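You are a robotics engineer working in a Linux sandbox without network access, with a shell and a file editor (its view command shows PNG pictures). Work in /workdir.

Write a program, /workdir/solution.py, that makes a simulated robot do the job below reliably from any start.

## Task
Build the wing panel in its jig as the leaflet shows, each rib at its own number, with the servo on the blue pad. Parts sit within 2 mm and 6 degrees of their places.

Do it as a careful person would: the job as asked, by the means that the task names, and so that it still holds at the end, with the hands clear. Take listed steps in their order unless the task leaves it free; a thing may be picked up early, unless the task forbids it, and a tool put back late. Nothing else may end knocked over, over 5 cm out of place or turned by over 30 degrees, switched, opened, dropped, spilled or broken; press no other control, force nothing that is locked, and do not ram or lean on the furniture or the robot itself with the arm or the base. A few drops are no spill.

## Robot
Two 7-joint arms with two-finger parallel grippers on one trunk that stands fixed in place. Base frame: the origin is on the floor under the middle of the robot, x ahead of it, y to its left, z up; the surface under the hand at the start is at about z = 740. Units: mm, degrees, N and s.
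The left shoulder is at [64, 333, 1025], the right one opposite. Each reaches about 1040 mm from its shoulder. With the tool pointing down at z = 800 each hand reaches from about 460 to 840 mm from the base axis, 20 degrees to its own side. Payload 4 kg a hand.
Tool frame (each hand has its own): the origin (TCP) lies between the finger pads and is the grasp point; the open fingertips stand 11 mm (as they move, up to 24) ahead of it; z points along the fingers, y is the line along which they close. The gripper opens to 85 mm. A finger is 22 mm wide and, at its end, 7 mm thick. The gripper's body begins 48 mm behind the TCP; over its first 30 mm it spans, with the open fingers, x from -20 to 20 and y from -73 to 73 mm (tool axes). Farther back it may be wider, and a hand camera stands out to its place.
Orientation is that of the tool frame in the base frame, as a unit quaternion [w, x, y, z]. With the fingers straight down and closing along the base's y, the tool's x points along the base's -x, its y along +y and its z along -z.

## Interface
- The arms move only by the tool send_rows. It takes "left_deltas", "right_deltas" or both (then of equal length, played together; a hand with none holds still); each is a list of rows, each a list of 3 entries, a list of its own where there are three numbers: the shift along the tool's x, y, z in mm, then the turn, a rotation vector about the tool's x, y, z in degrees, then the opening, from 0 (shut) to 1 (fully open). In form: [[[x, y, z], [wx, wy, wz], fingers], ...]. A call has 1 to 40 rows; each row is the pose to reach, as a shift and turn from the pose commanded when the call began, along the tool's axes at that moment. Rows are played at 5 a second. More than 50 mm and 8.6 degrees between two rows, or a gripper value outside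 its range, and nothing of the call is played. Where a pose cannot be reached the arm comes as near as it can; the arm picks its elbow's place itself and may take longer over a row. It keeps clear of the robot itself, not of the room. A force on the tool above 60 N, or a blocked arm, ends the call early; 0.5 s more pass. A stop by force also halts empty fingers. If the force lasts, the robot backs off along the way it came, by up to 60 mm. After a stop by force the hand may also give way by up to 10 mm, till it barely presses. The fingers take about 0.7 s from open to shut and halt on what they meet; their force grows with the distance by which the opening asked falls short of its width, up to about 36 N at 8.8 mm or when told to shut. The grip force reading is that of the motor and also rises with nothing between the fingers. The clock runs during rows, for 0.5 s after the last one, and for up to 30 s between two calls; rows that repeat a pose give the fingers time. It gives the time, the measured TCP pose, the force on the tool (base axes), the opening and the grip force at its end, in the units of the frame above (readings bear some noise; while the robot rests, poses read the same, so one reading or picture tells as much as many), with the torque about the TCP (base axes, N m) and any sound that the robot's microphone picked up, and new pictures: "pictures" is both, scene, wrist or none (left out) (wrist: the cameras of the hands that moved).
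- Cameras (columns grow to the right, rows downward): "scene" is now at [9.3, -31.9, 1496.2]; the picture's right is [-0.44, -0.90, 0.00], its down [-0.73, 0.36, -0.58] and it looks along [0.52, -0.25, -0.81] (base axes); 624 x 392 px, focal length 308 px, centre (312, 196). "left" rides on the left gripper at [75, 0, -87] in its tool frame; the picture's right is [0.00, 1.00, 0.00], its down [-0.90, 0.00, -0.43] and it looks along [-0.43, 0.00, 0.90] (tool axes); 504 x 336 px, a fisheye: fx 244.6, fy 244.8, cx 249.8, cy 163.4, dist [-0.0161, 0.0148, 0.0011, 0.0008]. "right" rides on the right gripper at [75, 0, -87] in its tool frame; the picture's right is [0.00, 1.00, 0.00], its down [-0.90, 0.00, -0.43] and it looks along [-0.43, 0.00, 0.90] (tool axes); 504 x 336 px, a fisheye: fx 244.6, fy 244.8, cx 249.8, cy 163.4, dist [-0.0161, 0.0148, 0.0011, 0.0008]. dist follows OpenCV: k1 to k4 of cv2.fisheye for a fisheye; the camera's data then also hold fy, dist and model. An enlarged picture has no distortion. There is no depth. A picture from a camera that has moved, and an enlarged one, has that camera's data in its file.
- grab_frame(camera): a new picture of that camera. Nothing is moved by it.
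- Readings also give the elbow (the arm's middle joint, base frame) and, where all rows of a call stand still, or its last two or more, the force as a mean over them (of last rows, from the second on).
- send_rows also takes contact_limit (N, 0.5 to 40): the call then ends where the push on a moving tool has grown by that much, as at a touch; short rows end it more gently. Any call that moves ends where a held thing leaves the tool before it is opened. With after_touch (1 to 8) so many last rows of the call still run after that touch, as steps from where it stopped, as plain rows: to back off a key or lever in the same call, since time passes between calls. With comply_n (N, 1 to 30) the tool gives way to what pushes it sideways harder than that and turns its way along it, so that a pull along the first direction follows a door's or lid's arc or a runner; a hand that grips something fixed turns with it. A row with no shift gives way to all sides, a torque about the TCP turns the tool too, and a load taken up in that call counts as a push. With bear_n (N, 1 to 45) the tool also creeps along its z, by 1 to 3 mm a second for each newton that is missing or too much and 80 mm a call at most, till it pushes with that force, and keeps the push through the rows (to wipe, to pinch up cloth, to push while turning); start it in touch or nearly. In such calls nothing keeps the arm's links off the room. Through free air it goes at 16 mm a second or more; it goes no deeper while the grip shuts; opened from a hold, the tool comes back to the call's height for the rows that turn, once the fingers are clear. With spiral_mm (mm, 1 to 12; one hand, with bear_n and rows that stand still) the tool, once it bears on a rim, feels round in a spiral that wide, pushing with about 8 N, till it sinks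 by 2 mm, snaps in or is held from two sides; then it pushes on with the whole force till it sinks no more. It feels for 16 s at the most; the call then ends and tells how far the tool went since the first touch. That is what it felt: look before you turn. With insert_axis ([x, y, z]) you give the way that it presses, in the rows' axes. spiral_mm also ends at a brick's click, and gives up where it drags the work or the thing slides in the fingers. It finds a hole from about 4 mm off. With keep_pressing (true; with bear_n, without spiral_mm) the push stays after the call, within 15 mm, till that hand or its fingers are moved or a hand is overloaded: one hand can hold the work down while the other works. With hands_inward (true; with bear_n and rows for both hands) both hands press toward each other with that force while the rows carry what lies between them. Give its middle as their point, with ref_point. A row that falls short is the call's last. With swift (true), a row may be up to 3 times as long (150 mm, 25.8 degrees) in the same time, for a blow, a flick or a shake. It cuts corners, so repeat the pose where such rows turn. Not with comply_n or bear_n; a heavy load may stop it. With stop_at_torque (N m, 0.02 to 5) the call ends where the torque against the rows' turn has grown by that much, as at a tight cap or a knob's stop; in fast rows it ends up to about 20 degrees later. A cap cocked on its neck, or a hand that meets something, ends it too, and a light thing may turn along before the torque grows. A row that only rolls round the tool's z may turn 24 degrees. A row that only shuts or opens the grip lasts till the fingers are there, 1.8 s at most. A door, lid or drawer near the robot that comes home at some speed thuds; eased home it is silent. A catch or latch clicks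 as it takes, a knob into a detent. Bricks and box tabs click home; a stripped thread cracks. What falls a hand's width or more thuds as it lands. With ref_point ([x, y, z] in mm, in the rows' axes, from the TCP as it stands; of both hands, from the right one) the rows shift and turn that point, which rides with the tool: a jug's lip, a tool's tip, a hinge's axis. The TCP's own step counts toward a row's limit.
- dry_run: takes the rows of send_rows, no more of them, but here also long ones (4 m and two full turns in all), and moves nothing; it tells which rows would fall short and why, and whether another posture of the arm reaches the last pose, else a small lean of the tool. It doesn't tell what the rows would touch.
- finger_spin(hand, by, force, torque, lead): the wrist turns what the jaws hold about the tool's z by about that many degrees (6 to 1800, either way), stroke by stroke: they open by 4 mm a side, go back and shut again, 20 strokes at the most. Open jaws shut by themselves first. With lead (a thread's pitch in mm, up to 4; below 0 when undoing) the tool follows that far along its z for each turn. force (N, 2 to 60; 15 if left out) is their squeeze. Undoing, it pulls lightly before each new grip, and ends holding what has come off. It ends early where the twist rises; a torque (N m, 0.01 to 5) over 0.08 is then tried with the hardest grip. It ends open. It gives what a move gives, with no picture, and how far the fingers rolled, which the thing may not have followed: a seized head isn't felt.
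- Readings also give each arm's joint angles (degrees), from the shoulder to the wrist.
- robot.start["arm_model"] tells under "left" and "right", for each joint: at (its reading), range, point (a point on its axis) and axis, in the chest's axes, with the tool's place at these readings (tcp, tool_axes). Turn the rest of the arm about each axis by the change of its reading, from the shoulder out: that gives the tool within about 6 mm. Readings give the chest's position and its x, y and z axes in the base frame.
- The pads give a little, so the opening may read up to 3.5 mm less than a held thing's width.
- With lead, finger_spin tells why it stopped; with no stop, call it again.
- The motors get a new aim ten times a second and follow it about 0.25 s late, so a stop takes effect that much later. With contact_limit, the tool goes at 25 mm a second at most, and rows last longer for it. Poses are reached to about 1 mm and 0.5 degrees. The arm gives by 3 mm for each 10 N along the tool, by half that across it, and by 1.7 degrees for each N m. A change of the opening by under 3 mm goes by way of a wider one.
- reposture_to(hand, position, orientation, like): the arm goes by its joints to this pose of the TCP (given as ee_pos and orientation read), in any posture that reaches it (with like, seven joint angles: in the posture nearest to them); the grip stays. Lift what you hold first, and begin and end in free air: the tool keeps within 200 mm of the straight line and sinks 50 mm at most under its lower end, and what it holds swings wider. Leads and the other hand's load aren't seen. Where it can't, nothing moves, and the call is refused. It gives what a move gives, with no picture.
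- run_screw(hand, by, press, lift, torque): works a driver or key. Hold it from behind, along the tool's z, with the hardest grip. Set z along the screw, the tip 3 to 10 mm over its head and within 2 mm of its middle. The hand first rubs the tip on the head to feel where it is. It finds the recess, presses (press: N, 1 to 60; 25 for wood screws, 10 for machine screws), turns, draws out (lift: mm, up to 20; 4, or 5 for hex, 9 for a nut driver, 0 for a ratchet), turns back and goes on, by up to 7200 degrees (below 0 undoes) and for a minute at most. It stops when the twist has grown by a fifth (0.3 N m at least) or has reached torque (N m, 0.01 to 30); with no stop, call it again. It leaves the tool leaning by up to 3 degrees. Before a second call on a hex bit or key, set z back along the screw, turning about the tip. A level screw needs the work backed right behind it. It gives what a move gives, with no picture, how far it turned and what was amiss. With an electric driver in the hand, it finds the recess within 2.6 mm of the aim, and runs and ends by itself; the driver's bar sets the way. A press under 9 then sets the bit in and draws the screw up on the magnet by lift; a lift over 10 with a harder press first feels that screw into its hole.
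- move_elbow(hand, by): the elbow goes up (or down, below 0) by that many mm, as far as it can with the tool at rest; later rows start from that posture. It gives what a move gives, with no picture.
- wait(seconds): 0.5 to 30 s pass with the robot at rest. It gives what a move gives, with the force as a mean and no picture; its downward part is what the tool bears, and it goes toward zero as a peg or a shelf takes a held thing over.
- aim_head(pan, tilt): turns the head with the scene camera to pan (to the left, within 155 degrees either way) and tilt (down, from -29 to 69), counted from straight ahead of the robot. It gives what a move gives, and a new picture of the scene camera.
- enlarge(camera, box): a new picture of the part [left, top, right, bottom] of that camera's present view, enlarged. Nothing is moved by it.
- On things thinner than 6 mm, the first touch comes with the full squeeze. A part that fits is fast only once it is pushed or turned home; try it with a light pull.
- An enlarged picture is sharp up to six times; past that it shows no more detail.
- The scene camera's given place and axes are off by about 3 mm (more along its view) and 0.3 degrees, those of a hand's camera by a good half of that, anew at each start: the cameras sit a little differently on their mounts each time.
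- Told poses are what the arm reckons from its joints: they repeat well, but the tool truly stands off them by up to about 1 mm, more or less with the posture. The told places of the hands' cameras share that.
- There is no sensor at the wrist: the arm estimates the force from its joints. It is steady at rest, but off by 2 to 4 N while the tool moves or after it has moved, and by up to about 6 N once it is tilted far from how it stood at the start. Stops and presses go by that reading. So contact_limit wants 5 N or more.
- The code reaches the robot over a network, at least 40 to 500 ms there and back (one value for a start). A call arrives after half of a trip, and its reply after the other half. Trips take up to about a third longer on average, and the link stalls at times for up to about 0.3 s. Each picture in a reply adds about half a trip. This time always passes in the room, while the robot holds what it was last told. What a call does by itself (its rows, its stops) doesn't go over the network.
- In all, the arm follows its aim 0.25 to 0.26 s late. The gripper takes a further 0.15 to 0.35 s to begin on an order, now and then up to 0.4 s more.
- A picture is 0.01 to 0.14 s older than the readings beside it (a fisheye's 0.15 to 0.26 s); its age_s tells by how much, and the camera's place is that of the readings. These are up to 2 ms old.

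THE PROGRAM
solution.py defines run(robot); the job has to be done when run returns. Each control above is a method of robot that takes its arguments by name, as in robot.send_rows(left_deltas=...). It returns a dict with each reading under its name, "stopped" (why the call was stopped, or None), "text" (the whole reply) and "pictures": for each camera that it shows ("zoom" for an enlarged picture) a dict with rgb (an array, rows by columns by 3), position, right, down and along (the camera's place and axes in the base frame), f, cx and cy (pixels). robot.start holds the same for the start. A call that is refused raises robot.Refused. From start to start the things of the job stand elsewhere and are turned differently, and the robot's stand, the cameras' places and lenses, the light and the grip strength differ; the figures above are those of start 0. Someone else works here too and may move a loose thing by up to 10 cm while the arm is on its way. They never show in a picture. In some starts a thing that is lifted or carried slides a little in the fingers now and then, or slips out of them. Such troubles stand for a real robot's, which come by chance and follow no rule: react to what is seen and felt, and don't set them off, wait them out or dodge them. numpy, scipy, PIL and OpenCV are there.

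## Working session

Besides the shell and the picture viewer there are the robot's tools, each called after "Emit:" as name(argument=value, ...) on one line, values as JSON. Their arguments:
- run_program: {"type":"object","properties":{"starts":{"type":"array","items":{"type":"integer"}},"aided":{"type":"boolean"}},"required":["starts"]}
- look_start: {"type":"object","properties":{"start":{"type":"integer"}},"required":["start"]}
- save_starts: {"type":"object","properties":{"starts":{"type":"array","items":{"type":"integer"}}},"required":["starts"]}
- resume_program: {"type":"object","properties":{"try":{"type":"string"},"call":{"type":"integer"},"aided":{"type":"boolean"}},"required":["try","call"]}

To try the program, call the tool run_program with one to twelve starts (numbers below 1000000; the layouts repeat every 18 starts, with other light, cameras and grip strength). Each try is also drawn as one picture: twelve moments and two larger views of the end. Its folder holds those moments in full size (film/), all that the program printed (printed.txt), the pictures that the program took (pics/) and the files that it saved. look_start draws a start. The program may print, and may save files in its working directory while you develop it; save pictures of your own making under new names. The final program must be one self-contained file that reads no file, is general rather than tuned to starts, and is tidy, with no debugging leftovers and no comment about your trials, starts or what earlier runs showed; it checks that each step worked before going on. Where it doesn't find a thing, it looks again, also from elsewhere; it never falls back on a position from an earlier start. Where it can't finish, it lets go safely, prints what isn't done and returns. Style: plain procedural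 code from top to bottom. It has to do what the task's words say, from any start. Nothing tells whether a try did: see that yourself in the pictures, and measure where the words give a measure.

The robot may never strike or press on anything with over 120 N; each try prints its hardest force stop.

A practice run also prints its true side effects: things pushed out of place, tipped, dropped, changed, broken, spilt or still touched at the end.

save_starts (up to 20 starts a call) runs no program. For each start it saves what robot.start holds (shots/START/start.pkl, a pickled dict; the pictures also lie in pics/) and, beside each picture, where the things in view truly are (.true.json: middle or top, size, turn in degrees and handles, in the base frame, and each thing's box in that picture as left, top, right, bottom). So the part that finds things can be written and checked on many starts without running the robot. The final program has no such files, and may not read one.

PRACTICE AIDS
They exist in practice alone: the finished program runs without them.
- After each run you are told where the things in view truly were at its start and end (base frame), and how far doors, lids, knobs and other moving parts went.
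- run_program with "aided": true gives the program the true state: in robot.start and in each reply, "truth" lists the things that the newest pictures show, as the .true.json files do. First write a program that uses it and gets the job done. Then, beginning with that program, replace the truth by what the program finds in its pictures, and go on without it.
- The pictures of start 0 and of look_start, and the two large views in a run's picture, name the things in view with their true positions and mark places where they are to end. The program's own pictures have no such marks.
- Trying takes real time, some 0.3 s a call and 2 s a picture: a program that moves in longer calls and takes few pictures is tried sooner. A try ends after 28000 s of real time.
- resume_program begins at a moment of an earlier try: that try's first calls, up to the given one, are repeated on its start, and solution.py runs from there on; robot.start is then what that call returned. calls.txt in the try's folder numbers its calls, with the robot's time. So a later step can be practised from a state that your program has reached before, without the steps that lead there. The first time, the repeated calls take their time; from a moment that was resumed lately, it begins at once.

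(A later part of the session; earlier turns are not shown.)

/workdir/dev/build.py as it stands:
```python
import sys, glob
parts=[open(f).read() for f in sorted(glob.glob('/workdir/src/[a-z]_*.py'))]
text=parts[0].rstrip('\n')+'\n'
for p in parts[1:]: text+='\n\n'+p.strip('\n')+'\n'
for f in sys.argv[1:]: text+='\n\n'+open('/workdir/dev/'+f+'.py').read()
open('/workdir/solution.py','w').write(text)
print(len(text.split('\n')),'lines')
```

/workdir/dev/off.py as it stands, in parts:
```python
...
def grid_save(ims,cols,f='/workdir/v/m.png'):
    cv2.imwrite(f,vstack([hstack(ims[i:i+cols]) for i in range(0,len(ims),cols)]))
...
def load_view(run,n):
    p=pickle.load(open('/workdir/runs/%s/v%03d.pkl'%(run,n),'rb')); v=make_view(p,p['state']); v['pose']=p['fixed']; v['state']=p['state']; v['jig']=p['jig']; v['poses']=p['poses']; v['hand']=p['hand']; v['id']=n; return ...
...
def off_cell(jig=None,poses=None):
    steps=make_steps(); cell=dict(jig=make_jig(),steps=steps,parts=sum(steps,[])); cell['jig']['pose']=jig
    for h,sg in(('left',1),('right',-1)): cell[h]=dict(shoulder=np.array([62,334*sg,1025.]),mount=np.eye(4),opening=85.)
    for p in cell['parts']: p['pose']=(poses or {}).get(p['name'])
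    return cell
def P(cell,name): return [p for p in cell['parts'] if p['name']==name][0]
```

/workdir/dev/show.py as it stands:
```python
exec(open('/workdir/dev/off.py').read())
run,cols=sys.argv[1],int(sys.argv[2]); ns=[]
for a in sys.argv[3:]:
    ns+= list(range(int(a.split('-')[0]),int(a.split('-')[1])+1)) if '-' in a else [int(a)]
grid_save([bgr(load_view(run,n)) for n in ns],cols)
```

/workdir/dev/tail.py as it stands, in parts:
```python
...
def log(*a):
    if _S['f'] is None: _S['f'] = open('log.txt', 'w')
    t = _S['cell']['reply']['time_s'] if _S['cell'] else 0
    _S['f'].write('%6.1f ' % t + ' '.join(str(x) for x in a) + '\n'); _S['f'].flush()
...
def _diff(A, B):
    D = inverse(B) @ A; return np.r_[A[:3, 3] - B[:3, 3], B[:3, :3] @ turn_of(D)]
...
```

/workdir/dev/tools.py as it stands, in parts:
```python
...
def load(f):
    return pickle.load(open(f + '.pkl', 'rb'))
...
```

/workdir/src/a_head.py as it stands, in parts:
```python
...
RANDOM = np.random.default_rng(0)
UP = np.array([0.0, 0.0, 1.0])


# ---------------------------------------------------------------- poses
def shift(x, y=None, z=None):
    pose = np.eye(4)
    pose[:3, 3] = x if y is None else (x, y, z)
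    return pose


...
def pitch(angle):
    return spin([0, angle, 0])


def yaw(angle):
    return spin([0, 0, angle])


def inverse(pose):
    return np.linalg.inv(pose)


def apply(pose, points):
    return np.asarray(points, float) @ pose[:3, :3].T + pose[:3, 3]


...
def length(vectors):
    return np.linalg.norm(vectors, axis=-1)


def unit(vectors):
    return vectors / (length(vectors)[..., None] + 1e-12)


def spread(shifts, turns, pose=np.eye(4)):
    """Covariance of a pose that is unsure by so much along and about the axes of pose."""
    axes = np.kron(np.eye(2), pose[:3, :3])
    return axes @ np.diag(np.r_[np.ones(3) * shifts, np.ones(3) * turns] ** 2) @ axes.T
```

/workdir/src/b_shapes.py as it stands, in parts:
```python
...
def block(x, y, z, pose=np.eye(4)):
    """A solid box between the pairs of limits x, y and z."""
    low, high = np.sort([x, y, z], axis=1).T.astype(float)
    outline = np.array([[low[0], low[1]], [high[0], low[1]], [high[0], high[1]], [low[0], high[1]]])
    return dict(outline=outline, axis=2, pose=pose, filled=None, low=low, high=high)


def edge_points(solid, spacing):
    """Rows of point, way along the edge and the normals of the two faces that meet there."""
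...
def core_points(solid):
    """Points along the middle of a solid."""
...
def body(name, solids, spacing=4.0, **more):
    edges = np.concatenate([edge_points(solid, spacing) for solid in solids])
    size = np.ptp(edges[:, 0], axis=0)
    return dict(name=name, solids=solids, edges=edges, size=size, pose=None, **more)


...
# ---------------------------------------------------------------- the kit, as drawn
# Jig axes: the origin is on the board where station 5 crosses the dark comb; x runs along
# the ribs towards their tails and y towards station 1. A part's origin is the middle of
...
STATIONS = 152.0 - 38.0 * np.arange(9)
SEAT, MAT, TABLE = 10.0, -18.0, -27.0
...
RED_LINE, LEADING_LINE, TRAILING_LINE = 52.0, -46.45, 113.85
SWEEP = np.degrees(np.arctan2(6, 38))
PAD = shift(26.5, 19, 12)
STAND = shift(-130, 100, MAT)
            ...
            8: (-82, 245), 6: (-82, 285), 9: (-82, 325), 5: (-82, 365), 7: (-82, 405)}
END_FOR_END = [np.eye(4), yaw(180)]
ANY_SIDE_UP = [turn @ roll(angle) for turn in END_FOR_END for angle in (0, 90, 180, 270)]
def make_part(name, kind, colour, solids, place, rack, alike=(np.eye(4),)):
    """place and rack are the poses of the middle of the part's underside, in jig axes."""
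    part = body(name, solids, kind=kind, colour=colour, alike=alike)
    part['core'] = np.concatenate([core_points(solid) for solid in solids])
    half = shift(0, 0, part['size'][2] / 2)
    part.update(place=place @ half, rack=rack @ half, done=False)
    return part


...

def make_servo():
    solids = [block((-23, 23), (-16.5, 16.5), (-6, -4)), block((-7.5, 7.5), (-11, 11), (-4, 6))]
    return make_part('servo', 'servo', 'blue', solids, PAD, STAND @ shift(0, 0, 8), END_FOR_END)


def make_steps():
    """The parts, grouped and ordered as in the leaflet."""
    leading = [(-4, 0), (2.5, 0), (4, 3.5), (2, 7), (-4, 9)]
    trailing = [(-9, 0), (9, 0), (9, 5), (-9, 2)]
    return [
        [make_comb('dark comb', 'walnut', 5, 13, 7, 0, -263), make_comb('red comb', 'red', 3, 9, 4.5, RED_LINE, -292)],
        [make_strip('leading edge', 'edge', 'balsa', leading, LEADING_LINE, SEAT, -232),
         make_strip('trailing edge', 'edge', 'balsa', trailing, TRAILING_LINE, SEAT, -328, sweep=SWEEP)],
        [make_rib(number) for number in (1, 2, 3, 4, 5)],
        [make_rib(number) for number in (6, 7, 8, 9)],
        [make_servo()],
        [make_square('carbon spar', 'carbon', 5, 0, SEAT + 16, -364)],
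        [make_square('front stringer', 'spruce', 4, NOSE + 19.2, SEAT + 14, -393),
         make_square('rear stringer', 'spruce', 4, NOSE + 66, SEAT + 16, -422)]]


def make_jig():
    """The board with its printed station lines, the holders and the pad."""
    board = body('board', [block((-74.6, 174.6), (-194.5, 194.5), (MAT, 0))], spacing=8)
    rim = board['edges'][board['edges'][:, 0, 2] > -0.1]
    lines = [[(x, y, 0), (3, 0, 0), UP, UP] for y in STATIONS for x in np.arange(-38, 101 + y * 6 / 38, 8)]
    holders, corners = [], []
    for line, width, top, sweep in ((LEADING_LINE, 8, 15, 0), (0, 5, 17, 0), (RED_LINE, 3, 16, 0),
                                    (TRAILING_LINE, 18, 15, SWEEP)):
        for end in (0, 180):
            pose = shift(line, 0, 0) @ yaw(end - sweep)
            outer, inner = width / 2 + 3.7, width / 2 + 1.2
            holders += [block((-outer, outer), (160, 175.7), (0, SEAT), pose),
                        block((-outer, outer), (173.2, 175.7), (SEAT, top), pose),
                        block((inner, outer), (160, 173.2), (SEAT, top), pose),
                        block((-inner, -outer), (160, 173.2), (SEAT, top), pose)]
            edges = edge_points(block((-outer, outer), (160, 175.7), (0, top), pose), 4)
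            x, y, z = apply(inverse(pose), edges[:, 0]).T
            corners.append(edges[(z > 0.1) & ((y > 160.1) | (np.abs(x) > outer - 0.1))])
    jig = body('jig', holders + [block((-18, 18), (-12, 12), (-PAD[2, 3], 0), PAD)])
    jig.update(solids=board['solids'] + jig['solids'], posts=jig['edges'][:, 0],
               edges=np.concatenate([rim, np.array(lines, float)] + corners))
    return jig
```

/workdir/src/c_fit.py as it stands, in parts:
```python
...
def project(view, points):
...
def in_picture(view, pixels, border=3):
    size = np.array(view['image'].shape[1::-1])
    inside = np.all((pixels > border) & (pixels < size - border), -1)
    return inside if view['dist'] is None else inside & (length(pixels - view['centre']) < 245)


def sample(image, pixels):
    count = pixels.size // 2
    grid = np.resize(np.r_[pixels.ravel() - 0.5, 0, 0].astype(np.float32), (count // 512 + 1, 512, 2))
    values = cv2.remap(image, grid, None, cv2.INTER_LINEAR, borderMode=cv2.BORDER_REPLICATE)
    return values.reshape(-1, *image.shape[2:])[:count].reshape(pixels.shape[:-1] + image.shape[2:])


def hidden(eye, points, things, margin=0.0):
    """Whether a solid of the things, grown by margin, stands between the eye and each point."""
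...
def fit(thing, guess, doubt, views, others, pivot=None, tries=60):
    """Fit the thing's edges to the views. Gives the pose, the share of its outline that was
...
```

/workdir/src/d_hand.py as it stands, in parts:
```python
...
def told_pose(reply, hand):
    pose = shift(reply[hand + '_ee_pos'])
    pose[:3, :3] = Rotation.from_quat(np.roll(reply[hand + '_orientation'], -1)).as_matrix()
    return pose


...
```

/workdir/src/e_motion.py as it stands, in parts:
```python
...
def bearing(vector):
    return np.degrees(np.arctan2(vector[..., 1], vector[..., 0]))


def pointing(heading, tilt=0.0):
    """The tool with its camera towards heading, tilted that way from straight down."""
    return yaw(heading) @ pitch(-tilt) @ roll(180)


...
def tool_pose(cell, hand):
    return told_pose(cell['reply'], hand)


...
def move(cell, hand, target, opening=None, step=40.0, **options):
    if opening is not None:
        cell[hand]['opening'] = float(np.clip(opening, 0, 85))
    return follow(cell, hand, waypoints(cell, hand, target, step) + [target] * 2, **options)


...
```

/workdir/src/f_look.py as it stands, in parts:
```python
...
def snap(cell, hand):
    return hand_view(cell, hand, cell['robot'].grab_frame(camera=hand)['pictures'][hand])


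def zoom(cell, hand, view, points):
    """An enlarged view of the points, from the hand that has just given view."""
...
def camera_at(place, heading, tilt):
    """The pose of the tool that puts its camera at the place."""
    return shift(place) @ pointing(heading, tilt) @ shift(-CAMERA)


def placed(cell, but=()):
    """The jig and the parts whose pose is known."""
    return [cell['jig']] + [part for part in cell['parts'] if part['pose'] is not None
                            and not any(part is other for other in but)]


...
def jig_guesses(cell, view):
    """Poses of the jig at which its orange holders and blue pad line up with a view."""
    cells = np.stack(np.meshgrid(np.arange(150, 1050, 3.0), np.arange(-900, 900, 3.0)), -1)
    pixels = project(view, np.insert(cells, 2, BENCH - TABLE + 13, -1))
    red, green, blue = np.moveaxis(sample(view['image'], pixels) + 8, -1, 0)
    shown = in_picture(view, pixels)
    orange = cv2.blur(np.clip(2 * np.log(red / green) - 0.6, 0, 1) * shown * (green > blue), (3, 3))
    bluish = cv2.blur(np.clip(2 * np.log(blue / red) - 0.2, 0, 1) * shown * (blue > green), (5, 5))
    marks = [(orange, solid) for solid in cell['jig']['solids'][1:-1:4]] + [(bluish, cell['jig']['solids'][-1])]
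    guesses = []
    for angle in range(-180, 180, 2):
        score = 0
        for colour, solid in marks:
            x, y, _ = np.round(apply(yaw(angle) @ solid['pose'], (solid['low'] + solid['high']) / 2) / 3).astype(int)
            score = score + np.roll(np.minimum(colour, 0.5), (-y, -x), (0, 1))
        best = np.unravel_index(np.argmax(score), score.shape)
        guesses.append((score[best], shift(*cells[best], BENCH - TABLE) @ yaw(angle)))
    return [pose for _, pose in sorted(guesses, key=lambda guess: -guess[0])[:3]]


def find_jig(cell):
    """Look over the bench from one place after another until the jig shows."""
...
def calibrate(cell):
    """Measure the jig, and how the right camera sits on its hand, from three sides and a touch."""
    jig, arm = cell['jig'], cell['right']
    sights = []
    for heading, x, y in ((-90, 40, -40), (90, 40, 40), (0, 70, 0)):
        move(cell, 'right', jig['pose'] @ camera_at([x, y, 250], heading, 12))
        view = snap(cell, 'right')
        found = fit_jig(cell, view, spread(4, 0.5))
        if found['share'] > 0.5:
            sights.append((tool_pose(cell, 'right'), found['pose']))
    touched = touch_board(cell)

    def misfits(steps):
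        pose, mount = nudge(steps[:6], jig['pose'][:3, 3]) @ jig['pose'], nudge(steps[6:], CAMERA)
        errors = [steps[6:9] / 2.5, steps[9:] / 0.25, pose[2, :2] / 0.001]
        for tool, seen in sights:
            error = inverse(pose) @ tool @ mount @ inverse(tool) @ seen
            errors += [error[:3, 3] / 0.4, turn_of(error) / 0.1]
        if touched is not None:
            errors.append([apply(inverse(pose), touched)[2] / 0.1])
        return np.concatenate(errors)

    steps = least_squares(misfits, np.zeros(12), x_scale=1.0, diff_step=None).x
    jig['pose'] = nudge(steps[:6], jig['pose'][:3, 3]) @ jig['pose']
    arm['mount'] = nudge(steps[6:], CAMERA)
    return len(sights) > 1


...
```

View /workdir/v/m.png

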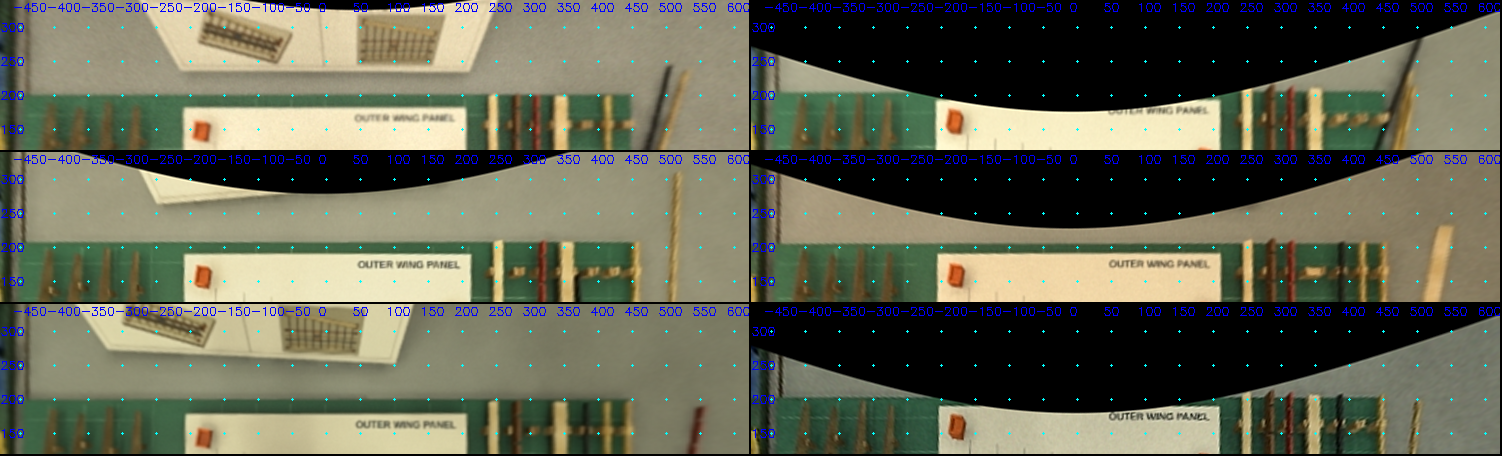

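View /workdir/v/m1.png

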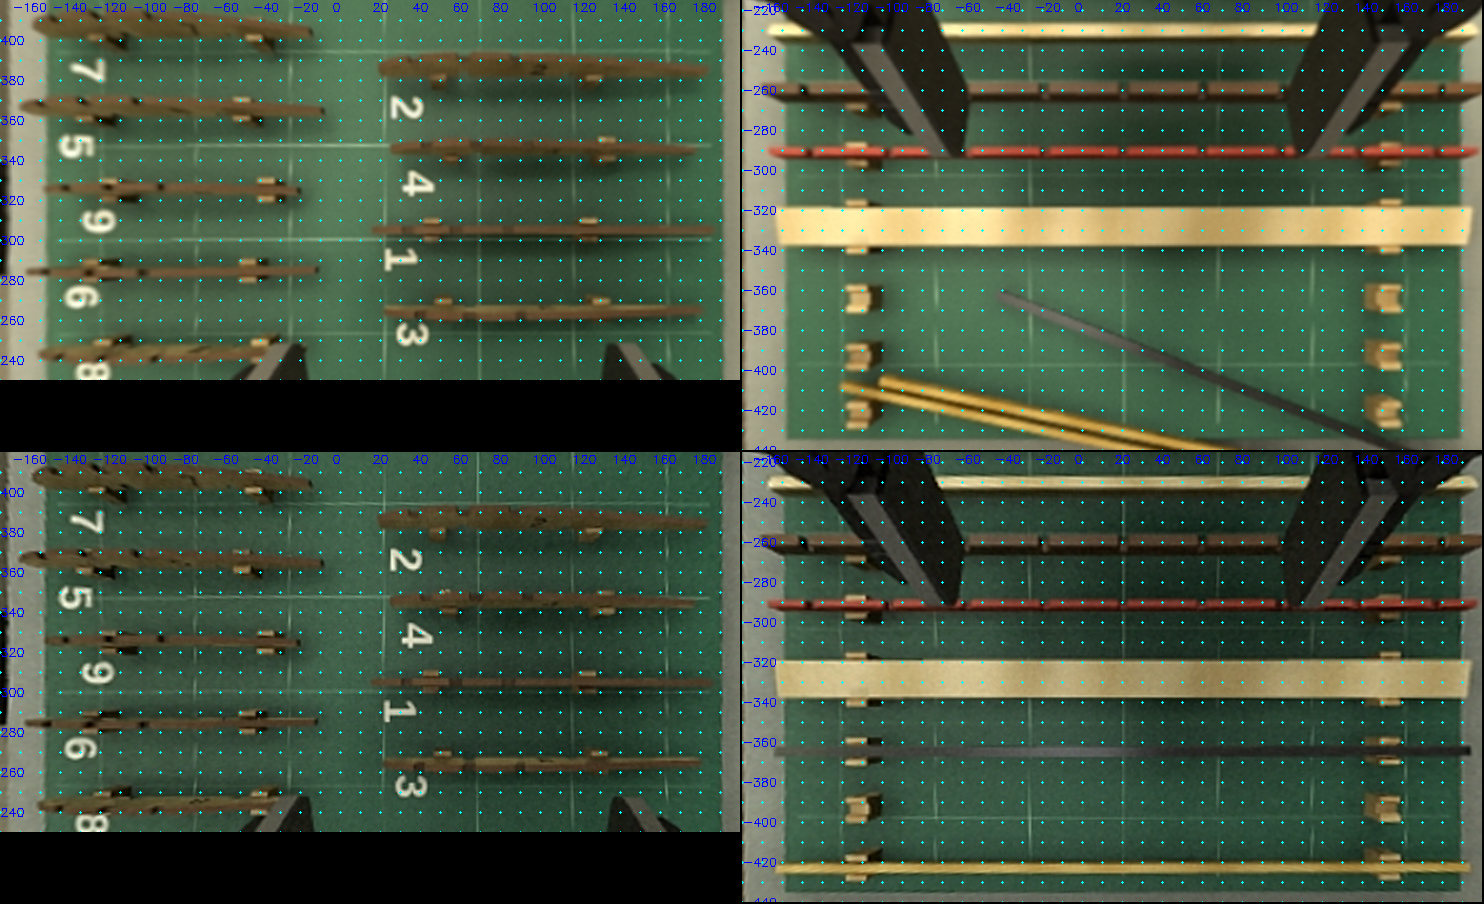

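```bash
cd /workdir; python3 - <<'E'
s=open('/workdir/src/b_shapes.py').read()
a=s.index('def make_servo():'); b=s.index('def make_steps():')
s=s[:a]+'''def make_servo():
    """A tray with the servo's body on it; the fingers take the body alone."""
    solids = [block((-16.6, 16.6), (-23, 23), (-6, -4)), block((-11, 11), (-8, 8), (-4, 6))]
    servo = make_part('servo', 'servo', 'blue', solids, PAD @ yaw(90), STAND @ shift(0, 0, 8), END_FOR_END)
    servo.update(core=core_points(solids[1]), handle=edge_points(solids[1], 2)[:, 0])
    return servo


'''+s[b:]
s=s.replace("""    part['core'] = np.concatenate([core_points(solid) for solid in solids])
    half = shift(0, 0, part['size'][2] / 2)
    part.update(place=place @ half, rack=rack @ half, done=False)
""","""    half = shift(0, 0, part['size'][2] / 2)
    part.update(place=place @ half, rack=rack @ half, core=core_points(solids[0]), handle=part['edges'][:, 0])
""")
a=s.index('def make_jig():')
s=s[:a]+'''def make_holders():
    """The orange holders as blocks, their outer edges and their middles."""
    blocks, corners, middles = [], [], []
    for line, width, top, sweep in ((LEADING_LINE, 8, 15, 0), (0, 5, 17, 0), (RED_LINE, 3, 16, 0),
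                                    (TRAILING_LINE, 18, 15, SWEEP)):
        for end in (0, 180):
            pose = shift(line, 0, 0) @ yaw(end - sweep)
            outer, inner = width / 2 + 3.7, width / 2 + 1.2
            blocks += [block((-outer, outer), (160, 175.7), (0, SEAT), pose),
                       block((-outer, outer), (173.2, 175.7), (SEAT, top), pose),
                       block((inner, outer), (160, 173.2), (SEAT, top), pose),
                       block((-inner, -outer), (160, 173.2), (SEAT, top), pose)]
            edges = edge_points(block((-outer, outer), (160, 175.7), (0, top), pose), 4)
            x, y, z = apply(inverse(pose), edges[:, 0]).T
            corners.append(edges[(z > 0.1) & ((y > 160.1) | (np.abs(x) > outer - 0.1))])
            middles.append(apply(pose, [0, 168, top]))
    return blocks, corners, middles


def make_rests(parts):
    """The little blocks on the mat on which the parts are laid out."""
    rests = [block((-10, 10), (-12, 12), (0, 8), STAND)]
    for part in parts:
        span, width, height = part['size']
        foot = part['rack'] @ shift(0, 0, -height / 2)
        spots = {'servo': (), 'rib': (30 - span / 2, 108 - span / 2)}.get(part['kind'], (-135, 135))
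        rests += [block((x - 5.5, x + 5.5), (-width / 2 - 4.7, width / 2 + 4.7),
                        (MAT - foot[2, 3], 5 if part['kind'] == 'rib' else 3), foot) for x in spots]
    return rests


def make_jig(parts):
    """The board with its printed station lines, the holders, the pad and the rests."""
    rim = edge_points(BOARD, 8)
    lines = [[(x, y, 0), (3, 0, 0), UP, UP] for y in STATIONS for x in np.arange(-38, 101 + y * 6 / 38, 8)]
    holders, corners, middles = make_holders()
    pad = block((-18, 18), (-12, 12), (-PAD[2, 3], 0), PAD)
    jig = body('jig', [BOARD, pad] + holders + make_rests(parts), holders=middles)
    jig.update(posts=jig['edges'][:, 0],
               edges=np.concatenate([rim[rim[:, 0, 2] > -0.1], np.array(lines, float)] + corners))
    return jig
'''
s=s.replace("END_FOR_END = [","""BOARD = block((-74.6, 174.6), (-194.5, 194.5), (MAT, 0))
GROUND = [BOARD, block((-160, 200), (-435, 435), (TABLE, MAT)), block((-200, 500), (-1000, 450), (-100, TABLE))]
KEEP_OUT = [block((228, 600), (-300, 370), (TABLE, 260)), block((-300, 600), (470, 900), (TABLE, 130))]
END_FOR_END = [""")
open('/workdir/src/b_shapes.py','w').write(s)

s=open('/workdir/src/f_look.py').read()
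s=s.replace("""    marks = [(orange, solid) for solid in cell['jig']['solids'][1:-1:4]] + [(bluish, cell['jig']['solids'][-1])]
""","""    marks = [(orange, holder) for holder in cell['jig']['holders']] + [(bluish, PAD[:3, 3])]
""").replace("""        for colour, solid in marks:
            x, y, _ = np.round(apply(yaw(angle) @ solid['pose'], (solid['low'] + solid['high']) / 2) / 3).astype(int)
""","""        for colour, mark in marks:
            x, y, _ = np.round(apply(yaw(angle), mark) / 3).astype(int)
""").replace("np.zeros(12), x_scale=1.0, diff_step=None).x","np.zeros(12)).x")
open('/workdir/src/f_look.py','w').write(s)
s=open('/workdir/dev/off.py').read()
s=s.replace("cell=dict(jig=make_jig(),steps=steps,parts=sum(steps,[]))","cell=dict(jig=make_jig(sum(steps,[])),steps=steps,parts=sum(steps,[]))")
open('/workdir/dev/off.py','w').write(s)
E
cat > src/g_search.py <<'E'

# ---------------------------------------------------------------- colours
# A tone is log(red / green), log(blue / green) and the log of the brightness, all three
# counted from the green mat. Each material has a line of tones from its shade to its light.

TONES = dict(mat=[(-0.05, -0.02, -0.6), (0.07, 0.02, 0.4)],
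             grey=[(0.37, 0.13, 0.35), (0.39, 0.11, 1.3)],
             walnut=[(0.72, -0.35, -0.8), (0.58, 0.02, 0.4)],
             red=[(1.3, -0.15, -0.6), (1.0, 0.04, 0.45)],
             balsa=[(0.5, -0.2, 0.3), (0.45, -0.03, 1.1)],
             ply=[(0.59, -0.25, -0.45), (0.5, -0.12, 0.8)],
             spruce=[(0.57, -0.45, 0.2), (0.52, -0.28, 0.95)],
             carbon=[(0.34, 0.15, -0.9), (0.35, 0.15, 0.1)],
             blue=[(-0.5, 0.35, -0.7), (-0.3, 0.55, 0.9)])
TONE_SPREAD = dict(red=(0.17, 0.1, 0.2), blue=(0.3, 0.15, 0.3), walnut=(0.07, 0.1, 0.2), mat=(0.09, 0.06, 0.2))


def tones(view):
    if 'tones' not in view:
        red, green, blue = np.moveaxis(np.log(cv2.GaussianBlur(view['image'], (0, 0), 0.6) + 4), -1, 0)
        tone = np.stack([red - green, blue - green, (red + green + blue) / 3], -1)
        mat = tone[(tone[..., 0] < -0.18) & (tone[..., 1] < -0.1) & (tone[..., 2] > 3.3)]
        view['tones'] = tone - np.median(mat, 0) if len(mat) > 1500 else None
    return view['tones']


def tone_distance(tone, colour):
    scale = np.array(TONE_SPREAD.get(colour, (0.055, 0.07, 0.2)))
    shade, light = np.array(TONES[colour]) / scale
    offsets, way = tone / scale - shade, light - shade
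    return length(offsets - np.clip(offsets @ way / (way @ way), 0, 1)[..., None] * way)


def looks_like(tone, colour):
    distance = tone_distance(tone, colour)
    return (distance < 2.6) & (distance < tone_distance(tone, 'mat')) & (distance < tone_distance(tone, 'grey'))


def colour_share(part, pose, views, others):
    """How much of the part's middle, where it shows, has the part's colour."""
    points, found = apply(pose, part['core']), []
    for view in views:
        pixels = project(view, points)
        shown = in_picture(view, pixels) & ~hidden(view['pose'][:3, 3], points, view['hands'] + others, 0.5)
        if tones(view) is not None:
            found += list(looks_like(sample(tones(view), pixels[shown]), part['colour']))
    return np.mean(found) if found else 0.0


# ---------------------------------------------------------------- searching

def ground_height(points):
    """The height of the board, mat or bench under points in jig axes."""
    height = np.full(points.shape[:-1], -1000.0)
    for solid in GROUND[::-1]:
        height[np.all((points[..., :2] > solid['low'][:2]) & (points[..., :2] < solid['high'][:2]), -1)] = solid['high'][2]
    return height


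def blind_spots(view, things):
    """The pixels that show one of the things."""
    mask = np.zeros(view['image'].shape[:2], np.uint8)
    for thing in things:
        for solid in thing['solids']:
            size = solid['high'] - solid['low']
            axis = np.argmax(size)
            count = int(size[axis] / 25) + 1
            steps = (CORNERS + np.arange(count)[:, None, None] * np.eye(3)[axis]) / np.insert([1, 1], axis, count)
            pieces = apply(thing['pose'] @ solid['pose'], solid['low'] + steps * size)
            ahead = ((pieces - view['pose'][:3, 3]) @ view['pose'][:3, 2]).min(1) > 0
            for piece in project(view, pieces[ahead]) if solid is not BOARD else ():
                cv2.fillConvexPoly(mask, cv2.convexHull(piece.astype(np.int32)), 1)
    return cv2.dilate(mask, np.ones((5, 5), np.uint8))


def coloured_points(cell, part, views, middle):
    """Points around middle (jig axes) that show the part's colour from several sides
    and belong to nothing known."""
    steps = np.arange(-260, 260, 2.0)
    points = np.stack(np.meshgrid(middle[0] + steps, middle[1] + steps, np.arange(TABLE + 2, 48, 2.5)), -1).reshape(-1, 3)
    points = points[(points[:, 2] > ground_height(points) + 1) & (ground_height(points) > -100) & (points[:, 0] < 340)]
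    points = apply(cell['jig']['pose'], points)
    votes = np.zeros((len(points), 2))
    for view in views[::-1]:
        if tones(view) is None or view['dist'] is None:
            continue
        like = looks_like(tones(view), part['colour']).astype(np.float32)
        seeing = blind_spots(view, placed(cell, [part]) + view['hands']) == 0
        pixels = project(view, points)
        shown = in_picture(view, pixels) & (length(points - view['pose'][:3, 3]) < 450)
        found = sample(np.dstack([cv2.dilate(like * seeing, np.ones((2, 2))), seeing]).astype(np.float32), pixels + 0.5)
        votes += shown[:, None] * np.c_[found[:, 0] > 0.4, (found[:, 0] <= 0.4) & (found[:, 1] > 0.9)]
        keep = votes[:, 1] <= 1 + votes[:, 0] / 2
        points, votes = points[keep], votes[keep]
    return points[(votes[:, 0] >= 2) & (votes[:, 0] >= 3 * votes[:, 1])]


def line_guesses(part, points):
    """Poses that lay the part's length along rows of the points, the fullest row first."""
    span, radius = part['size'][0], max(3.0, part['size'][1:].max() / 3)
    points = points[RANDOM.permutation(len(points))[:4000]]
    guesses = []
    while len(guesses) < 3 and len(points) > 15:
        first, second = points[RANDOM.integers(len(points), size=(2, 20000))]
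        apart = length(second - first)
        pairs = np.nonzero((apart > 0.3 * span) & (apart < span) & (np.abs(second - first)[:, 2] < 0.5 * apart))[0]
        best, row = 0, None
        for pair in pairs[:700]:
            offsets = points - (first[pair] + second[pair]) / 2
            along = offsets @ unit(second[pair] - first[pair])
            near = (np.sum(offsets ** 2, 1) - along ** 2 < radius ** 2) & (np.abs(along) < span - apart[pair] / 2)
            score = len(np.unique(along[near] // 8)) * 8 / span + 0.05 * np.log(near.sum())
            if score > best:
                best, row = score, near
        if best < 0.55:
            break
        middle = points[row].mean(0)
        way = np.linalg.svd(points[row] - middle, full_matrices=False)[2][0]
        ends = np.percentile((points[row] - middle) @ way, [1, 99])
        slack = max(0, span - np.ptp(ends)) / 2
        for slide in np.linspace(-slack, slack, 1 + 2 * int(slack / 8)) if slack > 8 else [0]:
            guesses.append(shift(middle + (ends.mean() + slide) * way) @ yaw(bearing(way)) @ pitch(-np.degrees(np.arcsin(way[2]))))
        points = points[~row]
    return guesses
E
python3 - <<'E'
s=open('/workdir/src/a_head.py').read()
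s=s.replace("UP = np.array([0.0, 0.0, 1.0])\n","UP = np.array([0.0, 0.0, 1.0])\nCORNERS = np.indices((2, 2, 2)).reshape(3, -1).T\n")
open('/workdir/src/a_head.py','w').write(s)
E
cat > /tmp/se.py <<'E'
exec(open('/workdir/dev/off.py').read())
ims=[]
for s,name,mid in ((4,'carbon spar',(20,-450)),(4,'rear stringer',(20,-450)),(8,'front stringer',(20,-450)),(1,'dark comb',(-100,-150)),(1,'carbon spar',(20,-450)),(7,'trailing edge',(20,-450)),(12,'red comb',(20,-450)),(15,'rib 6',(0,300)),(15,'servo',(-100,100))):
    run='011_start%d'%s
    n=len(glob.glob('/workdir/runs/%s/v*.pkl'%run)); V=[load_view(run,i) for i in range(5,n+1)]
    J=V[-1]['jig']; cell=off_cell(J)
    for p in cell['parts']:
        if p['kind']=='servo' or p['name']==name: continue
        r=fit(p,J@p['rack'],spread(1.5,(1,.4,.4)),V,[cell['jig']])
        if r['share']>0.55: p['pose']=r['pose']
    p=P(cell,name); t=time.time()
    pts=coloured_points(cell,p,V,mid); t1=time.time()
    G=line_guesses(p,pts) if name!='servo' else []
    print(s,name,len(pts),'%.1f %.1f'%(t1-t,time.time()-t1),[(np.round(apply(inverse(J),g[:3,3])),round(bearing(g[:3,0]))) for g in G])
    q=apply(inverse(J),pts); im=np.zeros((520,520,3),np.uint8)
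    for x,y,z in q[np.argsort(q[:,2])]: cv2.circle(im,(int(260-(y-mid[1])),int(260-(x-mid[0]))),1,tuple(int(c) for c in cv2.applyColorMap(np.uint8([[(z+27)*3.3]]),cv2.COLORMAP_JET)[0,0]),-1)
    cv2.putText(im,'%d %s'%(s,name),(3,14),0,.5,(255,255,255),1); ims.append(cv2.resize(im,None,fx=.6,fy=.6,interpolation=cv2.INTER_AREA))
grid_save(ims,5)
E
python3 /tmp/se.py
```

```text
4 carbon spar 9234 2.1 0.2 [(array([  77., -454.,  -19.]), -17), (array([  75., -452.,  -14.]), -16), (array([  68., -450.,  -10.]), -16), (array([  77., -453.,  -10.]), -16), (array([  86., -456.,  -11.]), -16)]
4 rear stringer 2117 2.1 0.1 [(array([  72., -468.,  -19.]), 161), (array([  80., -470.,  -14.]), 161), (array([  69., -466.,  -14.]), 161), (array([  59., -463.,  -13.]), 161)]
8 front stringer 7434 2.2 0.2 [(array([  57., -447.,  -18.]), 169), (array([  60., -445.,  -14.]), -13), (array([  46., -448.,  -15.]), -13)]
1 dark comb 20517 2.2 0.3 [(array([-176., -203.,  -12.]), -91), (array([-180., -205.,  -20.]), -92), (array([-173., -204.,   -5.]), -90)]
1 carbon spar 4207 2.8 0.2 [(array([ -20., -366.,  -13.]), -175), (array([ -21., -365.,  -12.]), 5), (array([  -8., -364.,  -12.]), 5), (array([   5., -363.,  -13.]), 5)]
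7 trailing edge 24265 2.9 0.2 [(array([  61., -499.,  -23.]), 167), (array([  68., -500.,  -15.]), 167), (array([  60., -498.,  -14.]), 167), (array([  52., -496.,  -14.]), 167)]
12 red comb 4039 1.9 0.1 [(array([  23., -518.,  -23.]), -11), (array([  13., -515.,  -15.]), -11), (array([  21., -516.,  -15.]), -11), (array([  29., -518.,  -15.]), -11)]
15 rib 6 5425 2.1 0.2 [(array([ 68., 204.,  11.]), -7), (array([ 64., 200.,   2.]), -6), (array([ 69., 210.,  24.]), -8)]
15 servo 62 1.8 0.0 []
```

View /workdir/v/m.png

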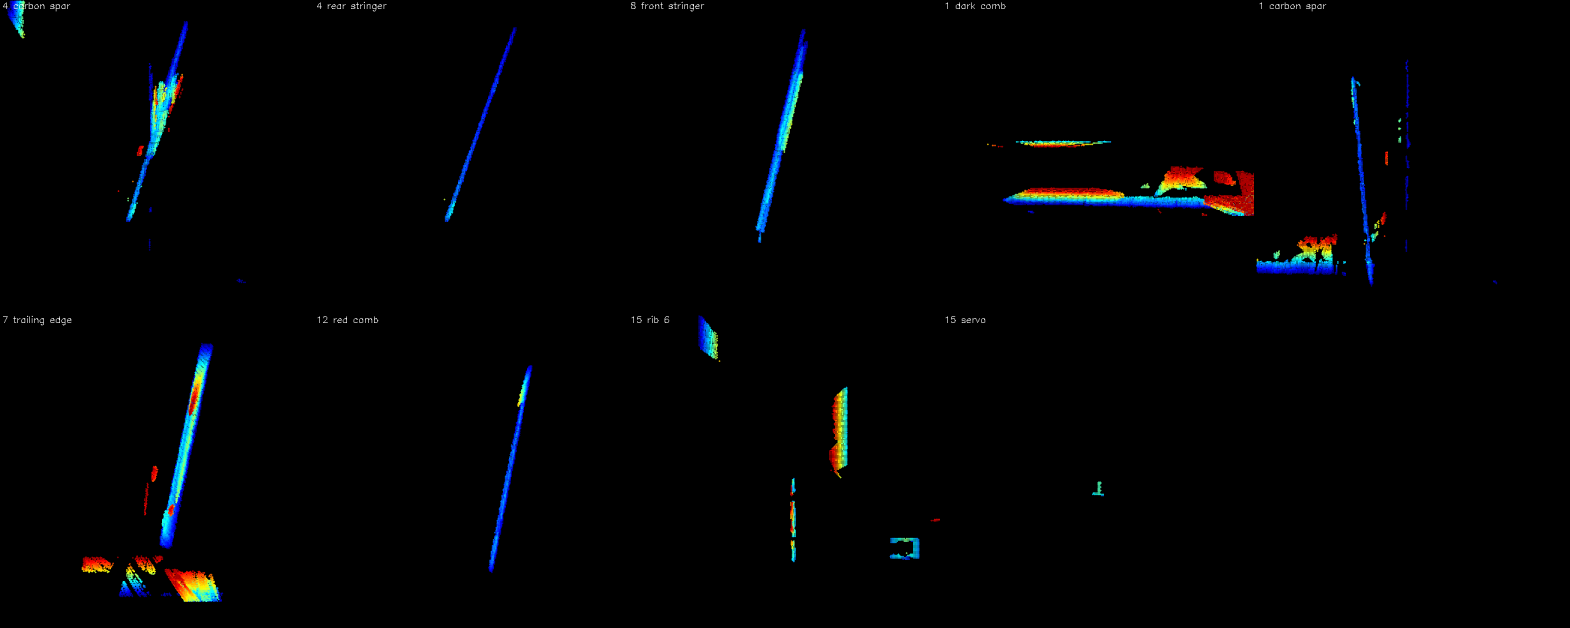

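```bash
cd /workdir; cat > dev/t2.py <<'E'
def make_cell(robot):
    steps = make_steps()
    cell = dict(robot=robot, reply=robot.start, jig=make_jig(sum(steps, [])), steps=steps, parts=sum(steps, []))
    for hand in ('left', 'right'):
        shoulder = np.array(robot.start['arm_model'][hand]['point'][1]) + robot.start['chest position']
        cell[hand] = dict(aim=told_pose(robot.start, hand)[:3, :3], opening=85.0, shoulder=shoulder, mount=np.eye(4))
    return cell
def run(robot):
    cell = make_cell(robot)
    move(cell, 'left', shift(np.array([420, 480, 1080]) - tool_pose(cell, 'left')[:3, 3]) @ tool_pose(cell, 'left'))
    move(cell, 'left', shift(420, 480, 1080) @ pointing(-90, 50))
    find_jig(cell); calibrate(cell)
    J = cell['jig']['pose']
    for heading, tilt in ((0, 0), (90, 60), (-90, 60), (0, -25), (90, 10)):
        R = pointing(heading, tilt); d = R[:3, :3] @ [-0.3, 0, 0.95]
        move(cell, 'right', J @ camera_at(np.array([-130, 100, -5]) - 190 * d, heading, tilt), opening=85)
        v = snap(cell, 'right'); zoom(cell, 'right', v, apply(J, [[-160, 70, -10], [-100, 130, -10]]))
    for heading, tilt in ((0, 55), (90, 60)):
        R = pointing(heading, tilt); d = R[:3, :3] @ [-0.3, 0, 0.95]
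        move(cell, 'right', J @ camera_at(np.array([26, 19, 10]) - 190 * d, heading, tilt), opening=85)
        v = snap(cell, 'right'); zoom(cell, 'right', v, apply(J, [[-10, -20, 0], [60, 60, 0]]))
    move(cell, 'right', J @ shift(26, 0, 90) @ pointing(0), opening=0)
    rng = np.random.default_rng(1); out = []
    def raw(tag, d, n, hold, **kw):
        a = tool_pose(cell, 'right'); dd = cell['right']['aim'].T @ d
        rows = [[(dd * (i + 1) / n).tolist(), [0, 0, 0], 0] for i in range(n)]
        cell['reply'] = robot.send_rows(right_deltas=rows + [rows[-1]] * hold, **kw)
        b = tool_pose(cell, 'right'); out.append((tag, np.array(d), _diff(b, a)))
    for rep in range(8):
        for hold in (0, 2, 8):
            raw('lat%d' % hold, np.r_[rng.normal(0, 0.5, 2), 0], 1, hold)
        raw('still', np.zeros(3), 1, 2)
        for k in range(3): raw('down', np.array([0, 0, -4.]), 3, 1, contact_limit=10)
        for k in range(2): raw('downlat', np.r_[rng.normal(0, 0.5, 2), -4.], 3, 1, contact_limit=10)
        raw('slow', np.array([0, 0, -6.]), 12, 1, contact_limit=10)
        raw('up', np.array([0, 0, 26.]), 2, 2)
    _pk.dump(out, open('fine.pkl', 'wb'))
E
python3 dev/build.py tail t2
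```

```text
885 lines
```

Emit:
run_program(starts=[4])

```text
start 4: the program ran to its end; ended at 220 s after 127 calls; force stops 0; side effects: none; picture: runs/012_start4/film.png
truly, at the start (base frame, mm): leading edge strip middle [490.0, -512.0, 765.0], turned -180.0 degrees; dark comb spar middle [490.0, -543.0, 767.0], turned -180.0 degrees; red comb spar middle [490.0, -572.0, 765.0], turned -180.0 degrees; trailing edge strip middle [490.0, -608.0, 763.0], turned -180.0 degrees; carbon spar middle [549.0, -733.0, 750.0], turned -16.0 degrees; spruce stringer middle [490.0, -673.0, 763.0], turned -180.0 degrees; spruce stringer middle [544.0, -748.0, 748.0], turned -20.0 degrees; wing rib middle [572.0, 25.0, 767.0], turned -90.0 degrees; wing rib middle [572.0, 105.0, 767.0], turned -90.0 degrees; wing rib middle [572.0, -15.0, 767.0], turned -90.0 degrees; wing rib middle [572.0, 65.0, 767.0], turned -90.0 degrees; wing rib middle [388.0, 85.0, 767.0], turned -90.0 degrees; wing rib middle [388.0, 5.0, 767.0], turned -90.0 degrees; wing rib middle [388.0, 125.0, 767.0], turned -90.0 degrees; wing rib middle [388.0, -35.0, 767.0], turned -90.0 degrees; wing rib middle [388.0, 45.0, 767.0], turned -90.0 degrees
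truly, at the end (base frame, mm): leading edge strip middle [490.0, -512.0, 765.0], turned -180.0 degrees; dark comb spar middle [490.0, -543.0, 767.0], turned -180.0 degrees; red comb spar middle [490.0, -572.0, 765.0], turned -180.0 degrees; trailing edge strip middle [490.0, -608.0, 763.0], turned -180.0 degrees; carbon spar middle [549.0, -733.0, 750.0], turned -16.0 degrees; spruce stringer middle [490.0, -673.0, 763.0], turned -180.0 degrees; spruce stringer middle [544.0, -748.0, 748.0], turned -20.0 degrees; wing rib middle [572.0, 25.0, 767.0], turned -90.0 degrees; wing rib middle [572.0, 105.0, 767.0], turned -90.0 degrees; wing rib middle [572.0, -15.0, 767.0], turned -90.0 degrees; wing rib middle [572.0, 65.0, 767.0], turned -90.0 degrees; wing rib middle [388.0, 85.0, 767.0], turned -90.0 degrees; wing rib middle [388.0, 5.0, 767.0], turned -90.0 degrees; wing rib middle [388.0, 125.0, 767.0], turned -90.0 degrees; wing rib middle [388.0, -35.0, 767.0], turned -90.0 degrees; wing rib middle [388.0, 45.0, 767.0], turned -90.0 degrees
```

```bash
cd /workdir; python3 - <<'E'
import pickle,numpy as np,collections
np.set_printoptions(precision=2,suppress=True,linewidth=200)
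o=pickle.load(open('runs/012_start4/fine.pkl','rb')); g=collections.defaultdict(list)
for t,d,m in o: g[t].append(np.r_[m[:3]-d,m[3:]])
for t,x in g.items(): x=np.array(x); print(t,len(x),'mean',x.mean(0),'sd',x.std(0))
c=np.cumsum([m[:3]-d for t,d,m in o],0); print('cum sd',c.std(0))
for (t,d,m),cc in list(zip(o,c))[:22]: print(t,d,m[:3],cc)
E
python3 dev/show.py 012_start4 4 6 8 10 12 14 16 18
```

```text
lat0 8 mean [-0.    0.01 -0.05 -0.    0.    0.  ] sd [0.41 0.21 0.19 0.   0.   0.  ]
lat2 8 mean [ 0.01  0.04 -0.02 -0.    0.    0.  ] sd [0.44 0.4  0.15 0.   0.   0.  ]
lat8 8 mean [ 0.09 -0.33 -0.06  0.01 -0.    0.  ] sd [0.43 0.45 0.09 0.04 0.   0.  ]
still 8 mean [ 0.    0.    0.01 -0.    0.    0.  ] sd [0.   0.05 0.03 0.   0.   0.  ]
down 24 mean [ 0.02  0.   -0.01 -0.    0.    0.  ] sd [0.36 0.18 0.38 0.   0.   0.  ]
downlat 16 mean [-0.08  0.14 -0.02 -0.    0.    0.  ] sd [0.36 0.41 0.42 0.   0.   0.  ]
slow 8 mean [-0.19  0.12 -0.05 -0.    0.    0.  ] sd [0.24 0.16 0.45 0.   0.   0.  ]
up 8 mean [ 0.12 -0.14  0.15 -0.01  0.   -0.  ] sd [0.27 0.34 0.36 0.04 0.   0.  ]
cum sd [0.28 0.28 0.27]
lat0 [0.17 0.41 0.  ] [-0.1  0.  -0.1] [-0.27 -0.41 -0.1 ]
lat2 [ 0.17 -0.65  0.  ] [0. 0. 0.] [-0.44  0.24 -0.1 ]
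lat8 [0.45 0.22 0.  ] [ 0.8 -0.5 -0.2] [-0.09 -0.48 -0.3 ]
still [0. 0. 0.] [0. 0. 0.] [-0.09 -0.48 -0.3 ]
down [ 0.  0. -4.] [-0.5  0.  -4.2] [-0.59 -0.48 -0.5 ]
down [ 0.  0. -4.] [ 0.6 -0.1 -3.5] [ 0.01 -0.58  0.  ]
down [ 0.  0. -4.] [-0.3  0.  -4.2] [-0.29 -0.58 -0.2 ]
downlat [-0.27  0.29 -4.  ] [-1.   0.4 -4.7] [-1.02 -0.47 -0.9 ]
downlat [ 0.18  0.15 -4.  ] [ 0.5  0.3 -3.8] [-0.7  -0.32 -0.7 ]
slow [ 0.  0. -6.] [ 0.1  0.2 -5.9] [-0.6  -0.12 -0.6 ]
up [ 0.  0. 26.] [ 0.4  0.  26.1] [-0.2  -0.12 -0.5 ]
lat0 [0.01 0.27 0.  ] [-0.2  0.1 -0.2] [-0.42 -0.29 -0.7 ]
lat2 [-0.37 -0.08  0.  ] [0.1 0.  0.1] [ 0.05 -0.21 -0.6 ]
lat8 [-0.24  0.3   0.  ] [ 0.  -0.1 -0.1] [ 0.29 -0.61 -0.7 ]
still [0. 0. 0.] [0.  0.1 0. ] [ 0.29 -0.51 -0.7 ]
down [ 0.  0. -4.] [-0.7  0.2 -3.9] [-0.41 -0.31 -0.6 ]
down [ 0.  0. -4.] [ 0.4 -0.1 -3.9] [-0.01 -0.41 -0.5 ]
down [ 0.  0. -4.] [ 0.1 -0.4 -4.3] [ 0.09 -0.81 -0.8 ]
downlat [ 0.02 -0.15 -4.  ] [-0.6  0.2 -3.9] [-0.53 -0.47 -0.7 ]
downlat [-0.39 -0.13 -4.  ] [ 0.   0.2 -3.8] [-0.14 -0.14 -0.5 ]
slow [ 0.  0. -6.] [-0.3  0.1 -5.4] [-0.44 -0.04  0.1 ]
up [ 0.  0. 26.] [ 0.3  0.2 25.9] [-0.14  0.16  0.  ]
```

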